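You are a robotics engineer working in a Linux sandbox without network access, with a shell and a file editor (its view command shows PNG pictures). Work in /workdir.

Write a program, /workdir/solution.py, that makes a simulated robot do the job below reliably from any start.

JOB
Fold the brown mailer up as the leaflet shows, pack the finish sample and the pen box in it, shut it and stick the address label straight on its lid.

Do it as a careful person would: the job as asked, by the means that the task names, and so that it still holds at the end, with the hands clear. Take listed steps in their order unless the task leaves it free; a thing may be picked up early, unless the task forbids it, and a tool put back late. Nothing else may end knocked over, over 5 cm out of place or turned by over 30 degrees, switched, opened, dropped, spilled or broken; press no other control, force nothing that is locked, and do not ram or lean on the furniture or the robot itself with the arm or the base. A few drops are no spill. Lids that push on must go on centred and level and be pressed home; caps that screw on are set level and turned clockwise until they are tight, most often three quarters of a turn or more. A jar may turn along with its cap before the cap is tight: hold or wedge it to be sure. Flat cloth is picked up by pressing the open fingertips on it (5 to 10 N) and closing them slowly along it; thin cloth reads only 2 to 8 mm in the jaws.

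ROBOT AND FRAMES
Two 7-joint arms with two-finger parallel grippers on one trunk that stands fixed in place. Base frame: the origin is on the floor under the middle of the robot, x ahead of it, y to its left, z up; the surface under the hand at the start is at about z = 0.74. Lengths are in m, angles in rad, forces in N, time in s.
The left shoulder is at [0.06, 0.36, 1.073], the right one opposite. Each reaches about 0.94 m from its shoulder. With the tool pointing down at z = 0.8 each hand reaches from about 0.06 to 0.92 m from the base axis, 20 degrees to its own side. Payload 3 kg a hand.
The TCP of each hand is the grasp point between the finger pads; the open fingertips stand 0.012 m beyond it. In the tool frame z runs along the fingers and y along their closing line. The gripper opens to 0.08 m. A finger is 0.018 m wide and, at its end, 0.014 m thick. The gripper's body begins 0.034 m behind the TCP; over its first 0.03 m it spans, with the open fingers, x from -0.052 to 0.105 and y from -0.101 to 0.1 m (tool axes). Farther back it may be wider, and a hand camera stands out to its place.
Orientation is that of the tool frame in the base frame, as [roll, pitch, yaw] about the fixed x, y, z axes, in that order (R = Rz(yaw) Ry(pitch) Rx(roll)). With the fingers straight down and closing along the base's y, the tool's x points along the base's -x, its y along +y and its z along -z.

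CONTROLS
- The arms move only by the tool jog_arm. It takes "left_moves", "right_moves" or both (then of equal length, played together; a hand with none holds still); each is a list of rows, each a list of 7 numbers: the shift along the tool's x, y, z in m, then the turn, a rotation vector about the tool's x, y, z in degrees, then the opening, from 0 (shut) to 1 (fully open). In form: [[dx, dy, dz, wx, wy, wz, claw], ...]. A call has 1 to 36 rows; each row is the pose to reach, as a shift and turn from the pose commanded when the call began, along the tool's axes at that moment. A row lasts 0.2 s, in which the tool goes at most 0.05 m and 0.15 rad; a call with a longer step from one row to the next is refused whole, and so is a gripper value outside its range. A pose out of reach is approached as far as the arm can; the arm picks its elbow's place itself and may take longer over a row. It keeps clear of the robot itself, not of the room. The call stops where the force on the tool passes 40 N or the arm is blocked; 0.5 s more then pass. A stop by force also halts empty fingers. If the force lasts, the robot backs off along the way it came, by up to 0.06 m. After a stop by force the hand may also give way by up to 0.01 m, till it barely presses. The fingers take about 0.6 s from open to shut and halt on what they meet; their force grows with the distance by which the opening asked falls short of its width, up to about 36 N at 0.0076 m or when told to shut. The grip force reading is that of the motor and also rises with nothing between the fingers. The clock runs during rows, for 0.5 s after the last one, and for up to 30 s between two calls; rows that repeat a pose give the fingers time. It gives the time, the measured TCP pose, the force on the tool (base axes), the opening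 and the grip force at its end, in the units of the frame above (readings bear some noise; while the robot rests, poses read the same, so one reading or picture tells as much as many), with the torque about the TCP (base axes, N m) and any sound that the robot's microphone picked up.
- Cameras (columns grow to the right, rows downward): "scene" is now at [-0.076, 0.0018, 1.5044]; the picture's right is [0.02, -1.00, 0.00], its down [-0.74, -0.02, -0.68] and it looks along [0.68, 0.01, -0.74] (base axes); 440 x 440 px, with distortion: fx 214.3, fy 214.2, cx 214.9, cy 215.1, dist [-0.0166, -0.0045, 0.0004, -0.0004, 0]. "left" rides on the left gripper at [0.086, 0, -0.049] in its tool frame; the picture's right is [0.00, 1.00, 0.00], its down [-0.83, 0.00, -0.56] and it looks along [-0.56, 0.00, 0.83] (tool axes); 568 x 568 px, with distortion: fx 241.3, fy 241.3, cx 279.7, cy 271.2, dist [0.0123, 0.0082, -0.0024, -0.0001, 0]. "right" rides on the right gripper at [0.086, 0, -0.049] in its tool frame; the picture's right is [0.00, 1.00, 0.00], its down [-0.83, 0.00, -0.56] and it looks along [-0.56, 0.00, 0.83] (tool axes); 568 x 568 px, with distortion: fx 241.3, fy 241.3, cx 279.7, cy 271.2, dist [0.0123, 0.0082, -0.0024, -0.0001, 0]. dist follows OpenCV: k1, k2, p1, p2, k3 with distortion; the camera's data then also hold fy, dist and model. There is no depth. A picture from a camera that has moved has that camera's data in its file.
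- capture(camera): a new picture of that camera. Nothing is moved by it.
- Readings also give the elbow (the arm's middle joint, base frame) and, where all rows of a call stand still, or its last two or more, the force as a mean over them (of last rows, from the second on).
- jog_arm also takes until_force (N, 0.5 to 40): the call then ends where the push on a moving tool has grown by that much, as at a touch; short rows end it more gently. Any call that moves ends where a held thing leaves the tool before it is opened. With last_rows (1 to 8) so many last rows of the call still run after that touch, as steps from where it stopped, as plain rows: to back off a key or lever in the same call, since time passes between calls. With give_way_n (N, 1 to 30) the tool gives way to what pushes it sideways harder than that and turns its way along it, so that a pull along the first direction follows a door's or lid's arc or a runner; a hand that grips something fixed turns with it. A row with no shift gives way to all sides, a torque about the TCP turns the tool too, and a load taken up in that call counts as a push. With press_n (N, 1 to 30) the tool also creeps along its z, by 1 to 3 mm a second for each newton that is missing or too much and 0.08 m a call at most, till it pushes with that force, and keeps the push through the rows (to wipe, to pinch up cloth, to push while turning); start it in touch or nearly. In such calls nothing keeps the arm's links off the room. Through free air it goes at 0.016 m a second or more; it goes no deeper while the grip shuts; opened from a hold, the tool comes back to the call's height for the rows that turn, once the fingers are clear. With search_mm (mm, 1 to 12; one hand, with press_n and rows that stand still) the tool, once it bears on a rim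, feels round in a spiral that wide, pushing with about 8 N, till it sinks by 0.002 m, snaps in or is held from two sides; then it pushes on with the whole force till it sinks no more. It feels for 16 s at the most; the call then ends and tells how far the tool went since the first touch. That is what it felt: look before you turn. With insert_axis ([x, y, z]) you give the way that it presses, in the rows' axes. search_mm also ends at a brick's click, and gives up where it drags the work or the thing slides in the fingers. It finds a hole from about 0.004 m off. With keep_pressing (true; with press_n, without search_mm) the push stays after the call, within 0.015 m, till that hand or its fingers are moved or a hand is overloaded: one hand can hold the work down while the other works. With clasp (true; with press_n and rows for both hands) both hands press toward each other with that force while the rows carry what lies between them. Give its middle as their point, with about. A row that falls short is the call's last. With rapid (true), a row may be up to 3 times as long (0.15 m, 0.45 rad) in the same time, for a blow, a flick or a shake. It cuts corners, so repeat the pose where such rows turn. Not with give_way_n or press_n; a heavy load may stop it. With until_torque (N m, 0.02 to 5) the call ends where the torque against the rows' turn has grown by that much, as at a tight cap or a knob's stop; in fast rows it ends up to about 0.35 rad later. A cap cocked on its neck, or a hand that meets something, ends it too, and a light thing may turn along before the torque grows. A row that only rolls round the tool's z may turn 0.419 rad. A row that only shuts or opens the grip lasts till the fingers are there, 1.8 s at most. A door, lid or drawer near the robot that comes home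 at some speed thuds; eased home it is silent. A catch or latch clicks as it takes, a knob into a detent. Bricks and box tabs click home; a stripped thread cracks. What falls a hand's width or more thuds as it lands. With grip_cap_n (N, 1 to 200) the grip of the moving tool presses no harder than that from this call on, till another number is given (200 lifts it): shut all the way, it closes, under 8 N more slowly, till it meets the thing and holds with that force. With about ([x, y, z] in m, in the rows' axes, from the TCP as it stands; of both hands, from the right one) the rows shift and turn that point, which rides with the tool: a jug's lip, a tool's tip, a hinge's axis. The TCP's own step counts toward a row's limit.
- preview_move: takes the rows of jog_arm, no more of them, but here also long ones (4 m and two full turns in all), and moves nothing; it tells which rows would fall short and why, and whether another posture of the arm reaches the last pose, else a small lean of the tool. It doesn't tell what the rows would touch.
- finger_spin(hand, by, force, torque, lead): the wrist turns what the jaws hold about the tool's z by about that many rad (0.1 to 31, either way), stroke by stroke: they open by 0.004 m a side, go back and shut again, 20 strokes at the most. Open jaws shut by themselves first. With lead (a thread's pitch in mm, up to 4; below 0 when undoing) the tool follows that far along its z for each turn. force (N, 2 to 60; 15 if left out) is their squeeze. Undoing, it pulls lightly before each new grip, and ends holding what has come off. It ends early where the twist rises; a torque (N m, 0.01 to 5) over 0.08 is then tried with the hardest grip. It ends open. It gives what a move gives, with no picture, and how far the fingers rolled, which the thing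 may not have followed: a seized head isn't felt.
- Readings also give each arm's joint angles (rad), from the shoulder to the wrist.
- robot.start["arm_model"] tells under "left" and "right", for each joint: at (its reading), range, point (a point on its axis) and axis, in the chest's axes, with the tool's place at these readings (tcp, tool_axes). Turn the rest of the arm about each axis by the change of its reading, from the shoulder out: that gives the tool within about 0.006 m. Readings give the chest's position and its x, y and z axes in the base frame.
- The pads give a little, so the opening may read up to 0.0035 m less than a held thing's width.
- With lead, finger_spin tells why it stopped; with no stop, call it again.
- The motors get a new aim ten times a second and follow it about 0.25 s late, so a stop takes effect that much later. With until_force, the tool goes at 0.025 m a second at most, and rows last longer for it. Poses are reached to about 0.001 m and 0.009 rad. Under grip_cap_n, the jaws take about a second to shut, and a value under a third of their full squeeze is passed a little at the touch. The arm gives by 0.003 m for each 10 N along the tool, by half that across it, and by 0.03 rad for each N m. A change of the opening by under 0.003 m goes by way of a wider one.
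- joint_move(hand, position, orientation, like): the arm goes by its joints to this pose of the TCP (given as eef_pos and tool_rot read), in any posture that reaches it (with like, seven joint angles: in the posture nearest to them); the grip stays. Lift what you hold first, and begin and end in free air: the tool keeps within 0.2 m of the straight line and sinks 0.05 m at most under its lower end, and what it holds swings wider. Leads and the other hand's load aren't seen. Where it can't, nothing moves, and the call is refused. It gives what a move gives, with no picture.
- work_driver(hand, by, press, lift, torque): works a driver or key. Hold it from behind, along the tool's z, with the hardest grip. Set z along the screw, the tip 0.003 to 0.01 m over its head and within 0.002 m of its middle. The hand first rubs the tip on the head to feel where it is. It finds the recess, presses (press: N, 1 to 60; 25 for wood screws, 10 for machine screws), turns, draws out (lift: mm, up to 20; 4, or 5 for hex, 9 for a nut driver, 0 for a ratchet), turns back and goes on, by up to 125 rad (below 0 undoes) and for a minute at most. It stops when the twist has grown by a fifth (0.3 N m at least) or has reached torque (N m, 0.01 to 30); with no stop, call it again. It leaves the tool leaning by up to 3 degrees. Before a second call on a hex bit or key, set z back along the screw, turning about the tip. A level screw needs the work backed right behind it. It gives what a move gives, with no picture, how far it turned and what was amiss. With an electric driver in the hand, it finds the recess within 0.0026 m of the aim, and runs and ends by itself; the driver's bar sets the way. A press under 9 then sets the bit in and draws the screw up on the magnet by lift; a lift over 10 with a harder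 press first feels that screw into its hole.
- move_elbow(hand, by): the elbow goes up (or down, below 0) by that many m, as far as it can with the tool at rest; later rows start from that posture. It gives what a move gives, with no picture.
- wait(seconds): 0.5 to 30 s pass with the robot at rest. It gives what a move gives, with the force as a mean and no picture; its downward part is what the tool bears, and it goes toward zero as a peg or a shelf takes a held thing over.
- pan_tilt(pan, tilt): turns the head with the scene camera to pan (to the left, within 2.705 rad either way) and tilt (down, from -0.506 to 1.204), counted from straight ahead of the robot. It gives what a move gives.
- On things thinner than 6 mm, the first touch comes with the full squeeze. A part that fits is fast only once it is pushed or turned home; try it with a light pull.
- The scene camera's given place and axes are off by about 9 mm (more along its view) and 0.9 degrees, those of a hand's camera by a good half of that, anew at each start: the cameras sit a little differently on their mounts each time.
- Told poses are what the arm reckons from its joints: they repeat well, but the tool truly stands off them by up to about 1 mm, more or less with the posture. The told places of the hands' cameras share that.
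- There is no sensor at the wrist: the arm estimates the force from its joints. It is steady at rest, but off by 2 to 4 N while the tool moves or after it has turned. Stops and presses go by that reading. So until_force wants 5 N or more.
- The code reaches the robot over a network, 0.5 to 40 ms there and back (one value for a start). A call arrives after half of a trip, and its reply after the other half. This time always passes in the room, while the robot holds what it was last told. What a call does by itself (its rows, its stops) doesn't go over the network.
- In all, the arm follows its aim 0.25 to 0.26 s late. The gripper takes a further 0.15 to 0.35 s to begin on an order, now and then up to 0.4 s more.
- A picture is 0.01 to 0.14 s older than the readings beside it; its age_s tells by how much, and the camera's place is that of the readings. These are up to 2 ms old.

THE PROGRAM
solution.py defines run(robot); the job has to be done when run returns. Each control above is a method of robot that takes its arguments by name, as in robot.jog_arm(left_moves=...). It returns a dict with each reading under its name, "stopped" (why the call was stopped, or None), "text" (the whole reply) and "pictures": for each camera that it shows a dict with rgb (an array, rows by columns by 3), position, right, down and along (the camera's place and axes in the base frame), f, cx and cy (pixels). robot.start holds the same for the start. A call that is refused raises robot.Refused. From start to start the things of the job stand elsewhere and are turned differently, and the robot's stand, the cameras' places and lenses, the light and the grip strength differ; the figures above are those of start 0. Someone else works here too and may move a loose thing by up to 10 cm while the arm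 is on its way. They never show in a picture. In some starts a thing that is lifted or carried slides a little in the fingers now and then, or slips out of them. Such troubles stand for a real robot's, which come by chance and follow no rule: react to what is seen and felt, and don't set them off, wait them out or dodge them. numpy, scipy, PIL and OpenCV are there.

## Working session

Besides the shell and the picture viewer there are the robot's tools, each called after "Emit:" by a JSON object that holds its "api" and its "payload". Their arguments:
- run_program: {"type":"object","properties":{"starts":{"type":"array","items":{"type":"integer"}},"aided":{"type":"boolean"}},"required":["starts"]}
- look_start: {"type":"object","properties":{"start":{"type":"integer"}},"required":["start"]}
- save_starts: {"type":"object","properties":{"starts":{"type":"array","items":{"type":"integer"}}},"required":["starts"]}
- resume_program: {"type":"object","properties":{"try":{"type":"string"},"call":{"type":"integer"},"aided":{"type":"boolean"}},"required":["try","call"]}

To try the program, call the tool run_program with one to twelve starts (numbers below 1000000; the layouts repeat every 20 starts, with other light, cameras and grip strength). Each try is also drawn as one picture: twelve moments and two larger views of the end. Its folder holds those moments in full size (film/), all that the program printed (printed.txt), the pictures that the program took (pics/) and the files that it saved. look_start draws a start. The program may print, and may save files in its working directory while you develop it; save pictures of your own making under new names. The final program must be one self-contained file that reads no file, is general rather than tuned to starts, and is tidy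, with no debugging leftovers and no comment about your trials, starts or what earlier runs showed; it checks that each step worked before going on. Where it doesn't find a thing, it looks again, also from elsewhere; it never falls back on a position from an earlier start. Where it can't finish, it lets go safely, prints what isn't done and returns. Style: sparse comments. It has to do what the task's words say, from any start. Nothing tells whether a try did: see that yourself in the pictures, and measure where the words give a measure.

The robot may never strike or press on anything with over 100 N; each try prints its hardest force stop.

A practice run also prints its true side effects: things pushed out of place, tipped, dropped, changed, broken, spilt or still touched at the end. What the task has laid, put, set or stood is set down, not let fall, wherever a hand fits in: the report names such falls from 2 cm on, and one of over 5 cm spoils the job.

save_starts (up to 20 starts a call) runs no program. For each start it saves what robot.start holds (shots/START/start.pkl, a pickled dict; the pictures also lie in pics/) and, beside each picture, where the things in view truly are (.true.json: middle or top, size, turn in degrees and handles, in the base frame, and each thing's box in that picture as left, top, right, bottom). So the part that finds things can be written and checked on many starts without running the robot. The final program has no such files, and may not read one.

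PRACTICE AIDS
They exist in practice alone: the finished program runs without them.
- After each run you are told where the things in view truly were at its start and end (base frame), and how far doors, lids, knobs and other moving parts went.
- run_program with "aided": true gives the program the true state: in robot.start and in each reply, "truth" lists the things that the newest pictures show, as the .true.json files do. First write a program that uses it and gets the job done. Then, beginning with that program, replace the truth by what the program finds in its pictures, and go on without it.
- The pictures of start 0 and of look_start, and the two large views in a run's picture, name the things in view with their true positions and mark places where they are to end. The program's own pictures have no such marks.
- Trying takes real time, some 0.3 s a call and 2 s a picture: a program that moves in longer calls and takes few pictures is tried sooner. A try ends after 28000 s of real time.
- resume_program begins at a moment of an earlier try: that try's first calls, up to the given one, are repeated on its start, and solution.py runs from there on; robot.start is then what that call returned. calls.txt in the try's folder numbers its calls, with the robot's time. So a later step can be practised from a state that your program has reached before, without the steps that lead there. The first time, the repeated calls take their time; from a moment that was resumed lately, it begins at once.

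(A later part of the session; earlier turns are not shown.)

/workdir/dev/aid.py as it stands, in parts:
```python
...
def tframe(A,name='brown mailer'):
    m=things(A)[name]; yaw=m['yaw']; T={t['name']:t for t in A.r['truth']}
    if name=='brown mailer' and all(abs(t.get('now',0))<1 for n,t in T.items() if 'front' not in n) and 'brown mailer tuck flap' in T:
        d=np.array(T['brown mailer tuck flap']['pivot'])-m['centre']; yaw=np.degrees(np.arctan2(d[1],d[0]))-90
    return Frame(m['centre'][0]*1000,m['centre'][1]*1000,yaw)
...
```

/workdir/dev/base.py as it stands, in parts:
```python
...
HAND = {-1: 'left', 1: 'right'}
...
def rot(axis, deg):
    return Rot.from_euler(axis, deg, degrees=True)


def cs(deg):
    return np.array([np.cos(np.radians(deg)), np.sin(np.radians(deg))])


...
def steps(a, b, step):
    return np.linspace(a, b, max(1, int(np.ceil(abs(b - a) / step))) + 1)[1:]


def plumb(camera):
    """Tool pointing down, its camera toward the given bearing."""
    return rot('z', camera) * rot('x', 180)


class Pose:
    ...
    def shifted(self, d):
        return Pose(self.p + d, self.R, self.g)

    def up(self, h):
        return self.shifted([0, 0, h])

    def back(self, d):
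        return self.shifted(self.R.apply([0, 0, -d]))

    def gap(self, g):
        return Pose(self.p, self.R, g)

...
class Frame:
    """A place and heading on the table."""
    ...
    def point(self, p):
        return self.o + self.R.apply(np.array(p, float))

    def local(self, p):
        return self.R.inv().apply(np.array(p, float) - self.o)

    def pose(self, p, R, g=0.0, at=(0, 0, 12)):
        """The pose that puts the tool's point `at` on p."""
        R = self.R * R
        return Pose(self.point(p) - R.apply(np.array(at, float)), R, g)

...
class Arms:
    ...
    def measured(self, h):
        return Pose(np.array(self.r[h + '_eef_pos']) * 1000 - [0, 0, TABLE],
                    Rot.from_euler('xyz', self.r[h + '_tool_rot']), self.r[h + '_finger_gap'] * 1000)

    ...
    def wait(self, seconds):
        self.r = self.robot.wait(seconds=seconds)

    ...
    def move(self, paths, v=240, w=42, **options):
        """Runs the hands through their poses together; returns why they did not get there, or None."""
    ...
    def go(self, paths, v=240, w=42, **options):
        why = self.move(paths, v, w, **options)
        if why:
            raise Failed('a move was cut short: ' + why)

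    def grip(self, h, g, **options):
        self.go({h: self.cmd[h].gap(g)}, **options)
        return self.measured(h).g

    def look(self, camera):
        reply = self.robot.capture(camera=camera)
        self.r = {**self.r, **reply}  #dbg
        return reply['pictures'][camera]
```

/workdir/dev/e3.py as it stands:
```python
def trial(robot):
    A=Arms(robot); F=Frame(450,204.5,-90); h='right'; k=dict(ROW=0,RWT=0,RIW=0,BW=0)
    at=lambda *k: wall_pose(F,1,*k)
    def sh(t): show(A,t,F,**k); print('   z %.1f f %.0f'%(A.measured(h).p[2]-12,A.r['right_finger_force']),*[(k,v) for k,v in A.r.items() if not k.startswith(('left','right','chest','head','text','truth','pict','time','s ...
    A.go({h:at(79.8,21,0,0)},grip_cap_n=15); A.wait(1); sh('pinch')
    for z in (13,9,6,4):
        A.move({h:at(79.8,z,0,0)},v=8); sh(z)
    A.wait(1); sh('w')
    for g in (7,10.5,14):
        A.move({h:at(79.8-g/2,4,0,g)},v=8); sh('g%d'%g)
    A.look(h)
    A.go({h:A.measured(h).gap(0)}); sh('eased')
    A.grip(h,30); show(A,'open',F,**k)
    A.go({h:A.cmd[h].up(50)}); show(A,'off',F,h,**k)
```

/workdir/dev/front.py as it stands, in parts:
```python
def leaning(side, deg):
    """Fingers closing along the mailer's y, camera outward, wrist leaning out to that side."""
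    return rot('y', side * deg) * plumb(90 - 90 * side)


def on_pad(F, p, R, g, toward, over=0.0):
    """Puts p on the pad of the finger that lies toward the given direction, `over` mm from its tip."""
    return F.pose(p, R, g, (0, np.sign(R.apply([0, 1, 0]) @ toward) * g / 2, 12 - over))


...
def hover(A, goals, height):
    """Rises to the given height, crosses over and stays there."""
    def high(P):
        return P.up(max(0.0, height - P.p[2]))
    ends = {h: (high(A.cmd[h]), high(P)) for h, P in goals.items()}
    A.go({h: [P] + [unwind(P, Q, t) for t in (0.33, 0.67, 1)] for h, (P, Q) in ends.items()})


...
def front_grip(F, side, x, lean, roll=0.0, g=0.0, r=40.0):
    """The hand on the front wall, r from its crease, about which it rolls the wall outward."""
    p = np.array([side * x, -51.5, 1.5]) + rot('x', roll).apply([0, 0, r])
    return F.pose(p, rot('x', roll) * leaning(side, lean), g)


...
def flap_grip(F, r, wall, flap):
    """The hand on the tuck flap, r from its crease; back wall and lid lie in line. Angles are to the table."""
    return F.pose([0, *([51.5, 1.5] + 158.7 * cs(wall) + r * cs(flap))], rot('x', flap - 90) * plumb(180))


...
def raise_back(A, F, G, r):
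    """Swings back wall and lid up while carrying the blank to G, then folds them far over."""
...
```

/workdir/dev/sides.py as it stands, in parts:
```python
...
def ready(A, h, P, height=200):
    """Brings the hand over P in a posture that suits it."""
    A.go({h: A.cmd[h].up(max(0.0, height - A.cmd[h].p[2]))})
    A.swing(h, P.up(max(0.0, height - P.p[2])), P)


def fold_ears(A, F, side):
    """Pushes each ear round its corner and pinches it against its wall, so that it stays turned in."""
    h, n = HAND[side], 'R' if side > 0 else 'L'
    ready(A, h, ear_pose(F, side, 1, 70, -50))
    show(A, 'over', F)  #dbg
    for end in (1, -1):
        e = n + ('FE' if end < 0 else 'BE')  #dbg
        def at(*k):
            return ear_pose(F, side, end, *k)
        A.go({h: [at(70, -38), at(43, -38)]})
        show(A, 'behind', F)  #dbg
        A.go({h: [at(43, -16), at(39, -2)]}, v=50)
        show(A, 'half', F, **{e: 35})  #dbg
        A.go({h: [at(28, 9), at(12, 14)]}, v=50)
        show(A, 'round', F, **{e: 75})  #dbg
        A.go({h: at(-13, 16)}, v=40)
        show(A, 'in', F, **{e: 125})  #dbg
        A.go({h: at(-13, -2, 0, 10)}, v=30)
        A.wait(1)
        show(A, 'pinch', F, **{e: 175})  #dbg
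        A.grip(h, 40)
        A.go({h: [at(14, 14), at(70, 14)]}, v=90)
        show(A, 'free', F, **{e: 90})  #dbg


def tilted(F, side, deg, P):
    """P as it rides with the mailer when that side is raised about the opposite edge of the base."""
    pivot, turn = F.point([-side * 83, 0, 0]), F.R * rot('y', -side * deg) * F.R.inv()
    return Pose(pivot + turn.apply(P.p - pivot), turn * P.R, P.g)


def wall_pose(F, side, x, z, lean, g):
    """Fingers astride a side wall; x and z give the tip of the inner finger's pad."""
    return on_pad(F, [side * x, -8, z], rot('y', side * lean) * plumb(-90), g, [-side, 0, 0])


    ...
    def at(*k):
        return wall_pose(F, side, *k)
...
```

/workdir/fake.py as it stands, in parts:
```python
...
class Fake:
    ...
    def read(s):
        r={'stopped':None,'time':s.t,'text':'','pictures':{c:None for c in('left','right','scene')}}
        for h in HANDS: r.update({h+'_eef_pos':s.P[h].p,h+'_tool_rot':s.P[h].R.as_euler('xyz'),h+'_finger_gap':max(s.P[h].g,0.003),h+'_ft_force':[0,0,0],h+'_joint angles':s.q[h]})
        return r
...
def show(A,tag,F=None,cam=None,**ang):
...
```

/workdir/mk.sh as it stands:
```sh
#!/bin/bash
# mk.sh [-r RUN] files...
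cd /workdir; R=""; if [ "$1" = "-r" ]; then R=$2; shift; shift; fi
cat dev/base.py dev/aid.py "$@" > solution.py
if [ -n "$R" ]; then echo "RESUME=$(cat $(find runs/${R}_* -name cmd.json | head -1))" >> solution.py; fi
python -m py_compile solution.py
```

Emit:
{"api": "resume_program", "payload": {"try": "039_start16", "call": 145, "aided": true}}

```text
start 16: the program ran to its end; ended at 254 s after 15 calls; force stops 0; side effects: parcel flap is still touched; parcel right inner is still touched; picture: runs/043_start16/film.png
truly, at the start (base frame, m): brown mailer middle [0.455, 0.114, 0.741], turned -66.0 degrees; finish sample middle [0.369, 0.372, 0.748], turned 56.0 degrees; brown mailer inside top [0.458, 0.116, 0.743], turned -66.0 degrees; pen box middle [0.522, 0.359, 0.748], turned -124.0 degrees; address label middle [0.426, -0.245, 0.815], turned -100.0 degrees; leaflet middle [0.815, 0.008, 0.873], turned -94.0 degrees; brown mailer left lid wing middle [0.563, 0.265, 0.741], turned to 0.0 degrees (shut 90.0, open 0.0); brown mailer left back ear middle [0.485, 0.24, 0.741], turned to 0.0 degrees (shut 90.0, open 0.0); brown mailer right inner wall middle [0.528, -0.048, 0.741], turned to -0.0 degrees (shut 90.0, open 0.0); brown mailer left inner wall middle [0.382, 0.276, 0.741], turned to -0.0 degrees (shut 90.0, open 0.0); brown mailer right back ear middle [0.569, 0.053, 0.741], turned to 0.0 degrees (shut 90.0, open 0.0); brown mailer right wall top middle [0.514, -0.019, 0.741], turned to -0.0 degrees (shut 90.0, open 0.0); brown mailer right lid wing middle [0.64, 0.094, 0.741], turned to 0.0 degrees (shut 90.0, open 0.0); brown mailer left wall top middle [0.395, 0.247, 0.741], turned to -0.0 degrees (shut 90.0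, open 0.0); brown mailer right outer wall middle [0.501, 0.011, 0.741], turned to -0.0 degrees (shut 90.0, open 0.0); brown mailer left outer wall middle [0.408, 0.217, 0.741], turned to -0.0 degrees (shut 90.0, open 0.0)
truly, at the end (base frame, m): brown mailer middle [0.44, 0.212, 0.741], turned -82.0 degrees; finish sample middle [0.6, 0.48, 0.748], turned 56.0 degrees; brown mailer inside top [0.444, 0.212, 0.743], turned -82.0 degrees; brown mailer right inner wall middle [0.451, 0.13, 0.803], turned to 75.5 degrees (shut 90.0, open 0.0); brown mailer right wall top middle [0.455, 0.101, 0.797], turned to 36.2 degrees (shut 90.0, open 0.0); brown mailer tuck flap middle [0.481, 0.217, 0.925], turned to 5.9 degrees (shut 90.0, open 0.0); brown mailer right front ear middle [0.413, 0.125, 0.775], turned to 85.3 degrees (shut 90.0, open 0.0); brown mailer right outer wall middle [0.453, 0.115, 0.768], turned to 61.3 degrees (shut 90.0, open 0.0); brown mailer right lid wing middle [0.503, 0.126, 0.85], turned to -0.5 degrees (shut 90.0, open 0.0); brown mailer lid middle [0.49, 0.218, 0.85], turned to 8.2 degrees (shut 90.0, open 0.0); brown mailer left lid wing middle [0.477, 0.311, 0.85], turned to 0.7 degrees (shut 90.0, open 0.0); brown mailer front wall middle [0.38, 0.203, 0.769], turned to 71.6 degrees (shut 90.0, open 0.0); brown mailer back wall middle [0.493, 0.219, 0.771], turned to 86.9 degrees (shut 90.0, open 0.0); brown mailer left front ear middle [0.391, 0.283, 0.775], turned to 97.7 degrees (shut 90.0, open 0.0); brown mailer left back ear middle [0.46, 0.293, 0.771], turned to 95.8 degrees (shut 90.0, open 0.0); brown mailer left outer wall middle [0.425, 0.323, 0.745], turned to 6.8 degrees (shut 90.0, open 0.0)
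truly, parts that move: brown mailer left lid wing turns from 90 (shut) to 0 (open) degrees: 0 at the start, 0 to 0.7 on the way, 0.7 at the end; brown mailer left back ear turns from 90 (shut) to 0 (open) degrees: 0 at the start, 0 to 96 on the way, 95.8 at the end; brown mailer right inner wall turns from 90 (shut) to 0 (open) degrees: -0 at the start, -0 to 122.3 on the way, 75.5 at the end; brown mailer left inner wall turns from 90 (shut) to 0 (open) degrees: -0 at the start, -0 to -0 on the way, -0 at the end; brown mailer right back ear turns from 90 (shut) to 0 (open) degrees: 0 at the start, 0 to 0 on the way, 0 at the end; brown mailer right wall top turns from 90 (shut) to 0 (open) degrees: -0 at the start, -0 to 59.8 on the way, 36.2 at the end; brown mailer right lid wing turns from 90 (shut) to 0 (open) degrees: 0 at the start, -0.5 to 1 on the way, -0.5 at the end; brown mailer left wall top turns from 90 (shut) to 0 (open) degrees: -0 at the start, -0 to -0 on the way, -0 at the end
pinch t=240 M(0 -8 1) 4/0 BW=86 FW=78 LBE=96 LFE=98 L=11 RFE=90 RIW=122 ROW=90 RWT=57 TF=4 l(-2 -1 3|0.0) r(2 0 -4|10.2)
   z 21.2 f 14
13 t=241 M(0 -8 1) 4/0 BW=86 RIW=121 ROW=90 RWT=58 l(-3 -1 4|0.0) r(7 -4 11|10.2)
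   z 20.1 f 14
9 t=242 M(-1 -8 1) 4/0 BW=86 RIW=122 ROW=90 RWT=57 l(-3 -1 3|0.0) r(8 -5 19|10.6)
   z 19.3 f 15
6 t=243 M(-1 -7 1) 4/0 BW=86 RIW=121 ROW=90 RWT=58 l(-4 -1 3|0.0) r(10 -7 25|10.6)
   z 19.2 f 15
4 t=244 M(-1 -7 1) 4/0 BW=86 RIW=120 ROW=90 RWT=58 l(-5 -1 2|0.0) r(11 -9 30|10.2)
   z 19.1 f 14
w t=245 M(-1 -7 1) 4/0 BW=86 RIW=120 ROW=90 RWT=60 l(-5 0 2|0.0) r(11 -7 29|10.2)
   z 19.0 f 14
g7 t=247 M(-1 -8 2) 4/0 BW=86 FW=80 RIW=120 ROW=90 RWT=60 l(-2 -2 2|0.0) r(1 -1 -3|9.9)
   z 19.1 f 12
g10 t=248 M(-1 -8 2) 5/0 BW=87 RIW=120 ROW=90 RWT=58 l(-2 -2 2|0.0) r(2 0 -3|11.2)
   z 19.5 f 3
g14 t=250 M(1 -8 1) 5/0 BW=87 RIW=118 ROW=90 RWT=56 l(-2 -2 2|0.0) r(1 0 -4|14.5)
   z 19.5 f 1
eased t=251 M(-1 -7 2) 5/0 BW=87 RIW=120 ROW=90 RWT=59 l(-3 0 1|0.0) r(1 0 -4|9.6)
   z 19.4 f 21
open t=252 M(6 -8 1) 6/0 BW=87 L=8 RIW=105 ROW=89 RWT=53 l(-2 -3 1|0.0) r(1 1 -3|30.7)
off t=254 M(-8 -10 1) 8/0 BW=87 FW=72 RFE=85 RIW=76 ROW=61 RWT=36 TF=6 l(-1 -3 0|0.0) r(0 0 -5|44.2)
```

```bash
cd /workdir; python - <<'E'
s=open('dev/e3.py').read()
a=s.index("    A.go({h:at(79.8,21"); b=s.index("    A.look(h)")
s=s[:a]+'''    A.go({'left':A.cmd['left'].shifted([-8,0,0])})
    A.go({h:at(79.8,24,0,0)},grip_cap_n=5); A.wait(1); sh('pinch')
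    G=tframe(A); P=front_grip(G,-1,52,22,10,36,45)
    A.go({'left':[A.cmd['left'].shifted([20,0,0]),A.cmd['left'].shifted([20,0,45]),P.back(60).up(130),P.back(50),P]},v=150); sh('there')
    A.grip('left',0); A.go({'left':front_grip(G,-1,52,22,-1,r=45)}); sh('fw')
    for z in (18,14,10):
        A.move({h:at(79.8,z,0,0)},v=8); sh(z)
    A.look(h)
    A.go({h:at(69,20,0,22)}); sh('re')
    A.go({h:at(79.8,20,0,0)},grip_cap_n=14); A.wait(1); sh('pinch')
    for z in (13,9,6):
        A.move({h:at(79.8,z,0,0)},v=8); sh(z)
'''+s[b:]
s=s.replace("BW=0)","BW=0,FW=0)")
open('dev/e3.py','w').write(s)
E
./mk.sh -r 039 dev/front.py dev/sides.py dev/e3.py
```

```text
(no output)
```

Emit:
{"api": "resume_program", "payload": {"try": "039_start16", "call": 145, "aided": true}}

```text
start 16: the program ran to its end; ended at 244 s after 7 calls; force stops 0; side effects: parcel right side is still touched; parcel right inner is still touched; picture: runs/044_start16/film.png
truly, at the start (base frame, m): brown mailer middle [0.455, 0.114, 0.741], turned -66.0 degrees; finish sample middle [0.369, 0.372, 0.748], turned 56.0 degrees; brown mailer inside top [0.458, 0.116, 0.743], turned -66.0 degrees; pen box middle [0.522, 0.359, 0.748], turned -124.0 degrees; address label middle [0.426, -0.245, 0.815], turned -100.0 degrees; leaflet middle [0.815, 0.008, 0.873], turned -94.0 degrees; brown mailer left lid wing middle [0.563, 0.265, 0.741], turned to 0.0 degrees (shut 90.0, open 0.0); brown mailer left back ear middle [0.485, 0.24, 0.741], turned to 0.0 degrees (shut 90.0, open 0.0); brown mailer right inner wall middle [0.528, -0.048, 0.741], turned to -0.0 degrees (shut 90.0, open 0.0); brown mailer left inner wall middle [0.382, 0.276, 0.741], turned to -0.0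 degrees (shut 90.0, open 0.0); brown mailer right back ear middle [0.569, 0.053, 0.741], turned to 0.0 degrees (shut 90.0, open 0.0); brown mailer right wall top middle [0.514, -0.019, 0.741], turned to -0.0 degrees (shut 90.0, open 0.0); brown mailer right lid wing middle [0.64, 0.094, 0.741], turned to 0.0 degrees (shut 90.0, open 0.0); brown mailer left wall top middle [0.395, 0.247, 0.741], turned to -0.0 degrees (shut 90.0, open 0.0); brown mailer right outer wall middle [0.501, 0.011, 0.741], turned to -0.0 degrees (shut 90.0, open 0.0); brown mailer left outer wall middle [0.408, 0.217, 0.741], turned to -0.0 degrees (shut 90.0, open 0.0)
truly, at the end (base frame, m): brown mailer middle [0.449, 0.203, 0.742], turned -90.0 degrees; brown mailer inside top [0.453, 0.203, 0.743], turned -90.0 degrees; address label middle [0.426, -0.245, 0.815], turned -100.0 degrees; brown mailer right inner wall middle [0.449, 0.128, 0.776], turned to 120.9 degrees (shut 90.0, open 0.0); brown mailer right outer wall middle [0.449, 0.12, 0.771], turned to 90.4 degrees (shut 90.0, open 0.0); brown mailer right wall top middle [0.449, 0.123, 0.803], turned to 54.6 degrees (shut 90.0, open 0.0); brown mailer right front ear middle [0.413, 0.123, 0.774], turned to 89.9 degrees (shut 90.0, open 0.0); brown mailer right back ear middle [0.482, 0.123, 0.772], turned to 89.9 degrees (shut 90.0, open 0.0); brown mailer front wall middle [0.391, 0.203, 0.77], turned to 78.2 degrees (shut 90.0, open 0.0); brown mailer back wall middle [0.504, 0.203, 0.771], turned to 82.0 degrees (shut 90.0, open 0.0); brown mailer right lid wing middle [0.508, 0.11, 0.85], turned to 1.0 degrees (shut 90.0, open 0.0); brown mailer lid middle [0.509, 0.203, 0.85], turned to 7.7 degrees (shut 90.0, open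 0.0); brown mailer left front ear middle [0.413, 0.28, 0.774], turned to 97.8 degrees (shut 90.0, open 0.0); brown mailer left back ear middle [0.482, 0.281, 0.772], turned to 96.0 degrees (shut 90.0, open 0.0); brown mailer tuck flap middle [0.507, 0.203, 0.925], turned to 5.3 degrees (shut 90.0, open 0.0); brown mailer left lid wing middle [0.509, 0.297, 0.85], turned to 0.7 degrees (shut 90.0, open 0.0)
truly, parts that move: brown mailer left lid wing turns from 90 (shut) to 0 (open) degrees: 0 at the start, 0 to 0.7 on the way, 0.7 at the end; brown mailer left back ear turns from 90 (shut) to 0 (open) degrees: 0 at the start, 0 to 96 on the way, 96 at the end; brown mailer right inner wall turns from 90 (shut) to 0 (open) degrees: -0 at the start, -0 to 121.5 on the way, 120.9 at the end; brown mailer left inner wall turns from 90 (shut) to 0 (open) degrees: -0 at the start, -0 to -0 on the way, -0 at the end; brown mailer right back ear turns from 90 (shut) to 0 (open) degrees: 0 at the start, 0 to 89.9 on the way, 89.9 at the end; brown mailer right wall top turns from 90 (shut) to 0 (open) degrees: -0 at the start, -0 to 54.6 on the way, 54.6 at the end; brown mailer right lid wing turns from 90 (shut) to 0 (open) degrees: 0 at the start, 0 to 1 on the way, 1 at the end; brown mailer left wall top turns from 90 (shut) to 0 (open) degrees: -0 at the start, -0 to -0 on the way, -0 at the end
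pinch t=241 M(1 -13 2) 9/0 BW=87 FW=78 LBE=96 LFE=98 L=9 RFE=90 RIW=121 ROW=90 RWT=51 TF=6 l(-4 -2 2|0.0) r(3 -1 -3|16.5)
   z 23.8 f 5
STOP 243.8 None ['row 10 (row 10: joint 4 at its end (1 is at the shoulder); short by 0.018 m and 0.0 rad)'] [[-0.806, -1.365, 1.175, 3.032, 1.569, 1.478, -2.203]]
FAILED a move was cut short: out of reach
```

```bash
cd /workdir; python - <<'E'
s=open('dev/sides.py').read()
a=s.index('def wall_pose')
s=s[:a]+'''def wall_pose(F, side, x, z, lean=0, g=0):
    """Fingers astride a side wall; x and z give the tip of the inner finger's pad."""
    return on_pad(F, [side * x, -17, z], rot('y', side * lean) * plumb(-90), g, [-side, 0, 0])


def holding(F, side):
    return front_grip(F, side, 52, 22, 2, r=45)


def crease_front(A, F, h):
    """Presses the front wall flat onto the base, from where it springs back upright."""
    def at(angle, r=44):
        y, z = [-51.5, 1.5] + r * cs(180 - angle) + 1.5 * cs(270 - angle)
        return F.pose([-25, y, z], plumb(-90), 0, (-8.8, 0, 12))
    hover(A, {h: at(52)}, 95)
    A.go({h: at(52)})
    show(A, 'fw0', F)  #dbg
    A.go({h: [at(a) for a in steps(52, 160, 15)]}, v=70)
    A.wait(3)
    show(A, 'fw160', F, FW=160)  #dbg
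    A.go({h: [at(a) for a in steps(160, 65, 16)] + [at(65).up(45)]}, v=90)
    show(A, 'fwfree', F, FW=88)  #dbg


def roll_wall(A, F, side):
    """Lifts a side wall and rolls it over the ears, while the other hand holds the mailer."""
    h, other, n = HAND[side], HAND[-side], 'R' if side > 0 else 'L'
    held = A.cmd[other]
    def at(*k):
        return wall_pose(F, side, *k)
    def hold(deg):
        return tilted(F, side, deg, held)
    ready(A, h, at(215, 84, 58), 150)
    A.go({h: at(215, 84, 58)})
    show(A, 'beside', F)  #dbg
    A.go({other: [hold(d) for d in (7, 14, 21)]}, w=25)
    A.go({h: [at(200, 80, 58), at(172, 78, 58)]}, v=80)
    show(A, 'under', F)  #dbg
    A.go({other: [hold(14), hold(7), hold(0)], h: [at(168, 80, 58), at(158, 80, 58), at(142, 76, 58)]}, v=40)
    show(A, 'down', F, **{n + 'OW': 54, n + 'WT': 6, n + 'IW': 6})  #dbg
    for k in ((112, 78, 55, 30), (82, 82, 50, 50), (56, 78, 40, 52), (49, 60, 22, 46), (52, 42, 8, 37), (60, 28, 0, 28)):
        A.go({h: at(*k)}, v=40)
        show(A, k, F)  #dbg


def seat_wall(A, F, side):
    h, n = HAND[side], 'R' if side > 0 else 'L'
    k = {n + 'OW': 90, n + 'WT': 90, n + 'IW': 90, 'FW': 90, 'BW': 90}  #dbg
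    A.go({h: wall_pose(F, side, 79.8, 22)}, grip_cap_n=14)
    A.wait(0.5)
    show(A, 'pinch', F, **k)  #dbg
    for z in (14, 9, 5):
        A.move({h: wall_pose(F, side, 79.8, z)}, v=10)
        show(A, 'z%.1f' % (A.measured(h).p[2] - 12), F, **k)  #dbg
    A.go({h: A.measured(h).gap(0)})
    A.grip(h, 30, grip_cap_n=200)
    A.go({h: wall_pose(F, side, 64.8, 42, 0, 30)}, v=60)
    show(A, 'open', F, h, **k)  #dbg


def prop_lid(A, F, side):
    """Lets go of the front wall and pushes the lid upright from behind."""
    h = HAND[side]
    A.grip(h, 30)
    way = [F.pose([side * 50, y, z], leaning(side, 30)) for y, z in ((-40, 232), (125, 232), (125, 190), (50, 190))]
    A.go({h: [A.cmd[h].back(50)] + way[:3]})
    A.go({h: way[3]}, v=60)
    show(A, 'propped', F, BW=88)  #dbg


def take_front(A, F, side):
    h = HAND[side]
    P = holding(F, side).gap(36)
    ready(A, h, P.back(80), 115)
    A.go({h: P.back(45)})
    A.go({h: P}, v=100)
    A.grip(h, 0)
    show(A, 'taken', F, FW=88)  #dbg


def carry(A, F, G, h):
    P = A.cmd[h]
    Q = Pose(G.point(F.local(P.p)), G.R * F.R.inv() * P.R)
    A.go({h: [P.up(2), Q.up(2), Q]}, v=120)
    show(A, 'carried', G)  #dbg


'''
s=s.replace("at(-13, -2, 0, 10)","at(-13, -2, 0, 10) if end > 0 else at(-13, 1, 0, 2)")
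open('dev/sides.py','w').write(s)
E
cat > dev/e2.py <<'E'
EDGE=243
def part2(A,G):
    A.go({'left':G.pose([-30,-90,140],plumb(-135))})
    crease_front(A,G,'left'); take_front(A,G,-1); fold_ears(A,G,1); take_front(A,G,1); A.grip('left',30); A.go({'left':A.cmd['left'].back(50)}); fold_ears(A,G,-1)
    roll_wall(A,G,-1); prop_lid(A,G,1); seat_wall(A,G,-1)
def trial(robot):
    A=Arms(robot); G=Frame(469.5,125,-89.5); part2(A,G)
def dry(robot,F):
    A=Arms(robot); F=Frame(EDGE+8,80,-90); G=Frame(470,125,-90)
    hover(A,{'left':flap_grip(F,22,0,55),'right':front_grip(F,1,30,20,14)},0); robot.rows=[]; robot.extra={"feeder":(.469,-.252,-100),"leaflet":(.815,.008,-94)}
    raise_back(A,F,G,21.5); part2(A,G)
E
sed -i 's/ready(A, h, ear_pose(F, side, 1, 70, -50))/ready(A, h, ear_pose(F, side, 1, 75, 70), 120)/' dev/sides.py
./mk.sh -r 034 dev/front.py dev/sides.py dev/e2.py; python fake.py 0 0 0 | cut -c1-130| grep -vE "^(half|round|in|pinch|\()"
```

```text
relaxed t=11 n=1 l.pilot/leaflet=-3@0 l.body/leaflet=0@0
held t=16 n=15 l.pilot/leaflet=-3@0 l.body/leaflet=0@0
b100 t=18 n=9 l.pilot/leaflet=-3@0 l.body/leaflet=4@0
b84 t=28 n=10 l.fin+/TF=5@9
over t=52 n=18 r.body/feeder=0@11
free t=62 n=7 r.cam/RLW=-8@2 r.cam/L=-5@0 r.stalk/RLW=-0@1 r.body/RLW=0@0
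taken t=78 n=22 l.j6/r.j6=1@21
over t=84 n=19 l.j6/r.j6=1@0
free t=94 n=7 l.cam/LLW=-8@2 l.cam/L=-5@0 l.stalk/LLW=-0@1 l.body/LLW=3@0
under t=112 n=9 r.tip-/RFE=-6@5 r.fin-/RFE=3@2
down t=114 n=6 r.fin-/RFE=3@1
propped t=125 n=18 l.body/LIW=-34@0 r.tip-/TF=-7@17 l.body/r.sbox=-3@0 r.fin-/TF=-2@17
z14.0 t=127 n=4 l.tip-/LIW=-5@3 l.tip+/LOW=-5@0 r.tip-/TF=-3@0 l.body/LWT=-2@3 l.body/LOW=-1@3 l.body/LIW=-1@3
z9.0 t=129 n=3 l.body/LWT=-7@2 l.body/LOW=-6@2 l.body/LIW=-6@2 l.tip-/LIW=-5@2 l.tip+/LOW=-5@0 r.tip-/TF=-3@0
z5.0 t=129 n=2 l.body/LWT=-11@1 l.body/LOW=-10@1 l.body/LIW=-10@1 l.body/LFE=-7@1 l.tip-/LIW=-5@1 l.tip+/LOW=-5@0
open t=132 n=6 l.body/LWT=-11@0 l.body/LOW=-10@0 l.body/LIW=-10@0 l.body/LFE=-7@0 l.tip-/LIW=-5@0 l.tip+/LOW=-5@0
total 132
```

```bash
cd /workdir && ls && ls runs | tail -5 && cat mk.sh && cat dev/base.py
```

```text
__pycache__
dev
fake.py
geo.py
kin.py
mk.sh
mont.py
old
pics
runs
shots
solution.py
start0
t1.py
t2.py
t3.py
t4.py
t5.py
tr.py
vis.py
040_start16
041_start16
042_start16
043_start16
044_start16
#!/bin/bash
# mk.sh [-r RUN] files...
cd /workdir; R=""; if [ "$1" = "-r" ]; then R=$2; shift; shift; fi
cat dev/base.py dev/aid.py "$@" > solution.py
if [ -n "$R" ]; then echo "RESUME=$(cat $(find runs/${R}_* -name cmd.json | head -1))" >> solution.py; fi
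python -m py_compile solution.py
import cv2
import numpy as np
from scipy.optimize import least_squares
from scipy.spatial.transform import Rotation as Rot

HANDS = ('left', 'right')
HAND = {-1: 'left', 1: 'right'}
TABLE = 740.0


class Failed(Exception):
    pass


# Lengths are in mm and angles in degrees; heights count from the table top.

def rot(axis, deg):
    return Rot.from_euler(axis, deg, degrees=True)


def cs(deg):
    return np.array([np.cos(np.radians(deg)), np.sin(np.radians(deg))])


def wrap(deg, period=360):
    return (deg + period / 2) % period - period / 2


def steps(a, b, step):
    return np.linspace(a, b, max(1, int(np.ceil(abs(b - a) / step))) + 1)[1:]


def plumb(camera):
    """Tool pointing down, its camera toward the given bearing."""
    return rot('z', camera) * rot('x', 180)


class Pose:
    def __init__(self, p, R, g=0.0):
        self.p, self.R, self.g = np.array(p, float), R, g

    def shifted(self, d):
        return Pose(self.p + d, self.R, self.g)

    def up(self, h):
        return self.shifted([0, 0, h])

    def back(self, d):
        return self.shifted(self.R.apply([0, 0, -d]))

    def gap(self, g):
        return Pose(self.p, self.R, g)

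    def toward(self, other, t):
        turn = Rot.from_rotvec((other.R * self.R.inv()).as_rotvec() * t)
        return Pose(self.p + t * (other.p - self.p), turn * self.R, self.g + t * (other.g - self.g))


class Frame:
    """A place and heading on the table."""

    def __init__(self, x, y, yaw):
        self.o, self.yaw, self.R = np.array([x, y, 0.0]), yaw, rot('z', yaw)

    def point(self, p):
        return self.o + self.R.apply(np.array(p, float))

    def local(self, p):
        return self.R.inv().apply(np.array(p, float) - self.o)

    def pose(self, p, R, g=0.0, at=(0, 0, 12)):
        """The pose that puts the tool's point `at` on p."""
        R = self.R * R
        return Pose(self.point(p) - R.apply(np.array(at, float)), R, g)

    def moved(self, x, y, yaw=0.0):
        return Frame(*self.point([x, y, 0])[:2], self.yaw + yaw)

    def toward(self, other, t):
        return Frame(*(self.o + t * (other.o - self.o))[:2], self.yaw + t * wrap(other.yaw - self.yaw))


BASE = Frame(0, 0, 0)


class Arms:
    def __init__(self, robot):
        self.robot, self.r = robot, robot.start
        self.cmd = {h: self.measured(h) for h in HANDS}

    def measured(self, h):
        return Pose(np.array(self.r[h + '_eef_pos']) * 1000 - [0, 0, TABLE],
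                    Rot.from_euler('xyz', self.r[h + '_tool_rot']), self.r[h + '_finger_gap'] * 1000)

    def force(self, h):
        return np.array(self.r[h + '_ft_force'])

    def wait(self, seconds):
        self.r = self.robot.wait(seconds=seconds)

    def posture(self, h, P):
        """Joint angles for P with the elbow up and the wrist well within its range."""
        model = {k: np.array(v, float) for k, v in self.robot.start['arm_model'][h].items()}
        goal = (P.p + [0, 0, TABLE]) / 1000 - self.robot.start['chest position']
        low, high = model['range'].T

        def misfit(q):
            p, R = model['tcp'], Rot.from_matrix(model['tool_axes'].T)
            for turn, point in zip(Rot.from_rotvec((model['axis'] * (q - model['at'])[:, None])[::-1]), model['point'][::-1]):
                p, R = point + turn.apply(p - point), turn * R
            strain = ((2 * q - low - high) / (high - low)) ** 4
            return np.r_[100 * (p - goal), 30 * (R * P.R.inv()).as_rotvec(), q[2], strain]

        fits = [least_squares(misfit, [0, 0.4, 0, 2.2, roll, 0.9, -0.5], bounds=(low, high), max_nfev=25) for roll in (-1.7, 0, 1.7)]
        return min(fits, key=lambda fit: fit.cost).x

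    def swing(self, h, P, work=None):
        """Goes to P by the joints, in the posture that suits the pose where the hand is to work."""
        self.r = self.robot.joint_move(hand=h, position=((P.p + [0, 0, TABLE]) / 1000).tolist(),
                                       orientation=P.R.as_euler('xyz').tolist(), like=self.posture(h, work or P).tolist())
        self.cmd[h] = P.gap(self.cmd[h].g)
        if self.r['stopped']:
            self.cmd[h] = self.measured(h).gap(self.cmd[h].g)
            raise Failed('a move was cut short: ' + self.r['stopped'])

    def move(self, paths, v=240, w=42, **options):
        """Runs the hands through their poses together; returns why they did not get there, or None."""
        paths = {h: [p] if isinstance(p, Pose) else list(p) for h, p in paths.items()}
        last, rows = {h: self.cmd[h] for h in paths}, []
        for i in range(max(map(len, paths.values()))):
            goal = {h: p[min(i, len(p) - 1)] for h, p in paths.items()}
            seconds = max(max(np.linalg.norm(goal[h].p - last[h].p) / v,
                              np.degrees((goal[h].R * last[h].R.inv()).magnitude()) / w) for h in paths)
            rows += [{h: last[h].toward(goal[h], t) for h in paths} for t in steps(0, 1, 0.2001 / max(seconds, 0.1))]
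            last = goal
        for first in range(0, len(rows), 36):
            chunk, moves = rows[first:first + 36], {}
            for h in paths:
                start, inv = self.cmd[h].p, self.cmd[h].R.inv()
                moves[h + '_moves'] = [np.r_[inv.apply(row[h].p - start) / 1000, (inv * row[h].R).as_rotvec(degrees=True),
                                             np.clip(row[h].g / 80, 0, 1)].tolist() for row in chunk]
            self.r = self.robot.jog_arm(**moves, **options)
            self.cmd.update(chunk[-1])
            short = [h for h in paths if any(key.startswith(h + ' hand out of reach') for key in self.r)]
            if self.r['stopped'] or short:
                print('STOP', self.r['time'], str(self.r['stopped'])[:90], [v for k, v in self.r.items() if 'out of reach' in k], [self.r[h + '_joint angles'] for h in short])  #dbg
                for h in HANDS if self.r['stopped'] else short:
                    self.cmd[h] = self.measured(h).gap(self.cmd[h].g)
                return self.r['stopped'] or 'out of reach'
        return None

    def go(self, paths, v=240, w=42, **options):
        why = self.move(paths, v, w, **options)
        if why:
            raise Failed('a move was cut short: ' + why)

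    def grip(self, h, g, **options):
        self.go({h: self.cmd[h].gap(g)}, **options)
        return self.measured(h).g

    def look(self, camera):
        reply = self.robot.capture(camera=camera)
        self.r = {**self.r, **reply}  #dbg
        return reply['pictures'][camera]
```

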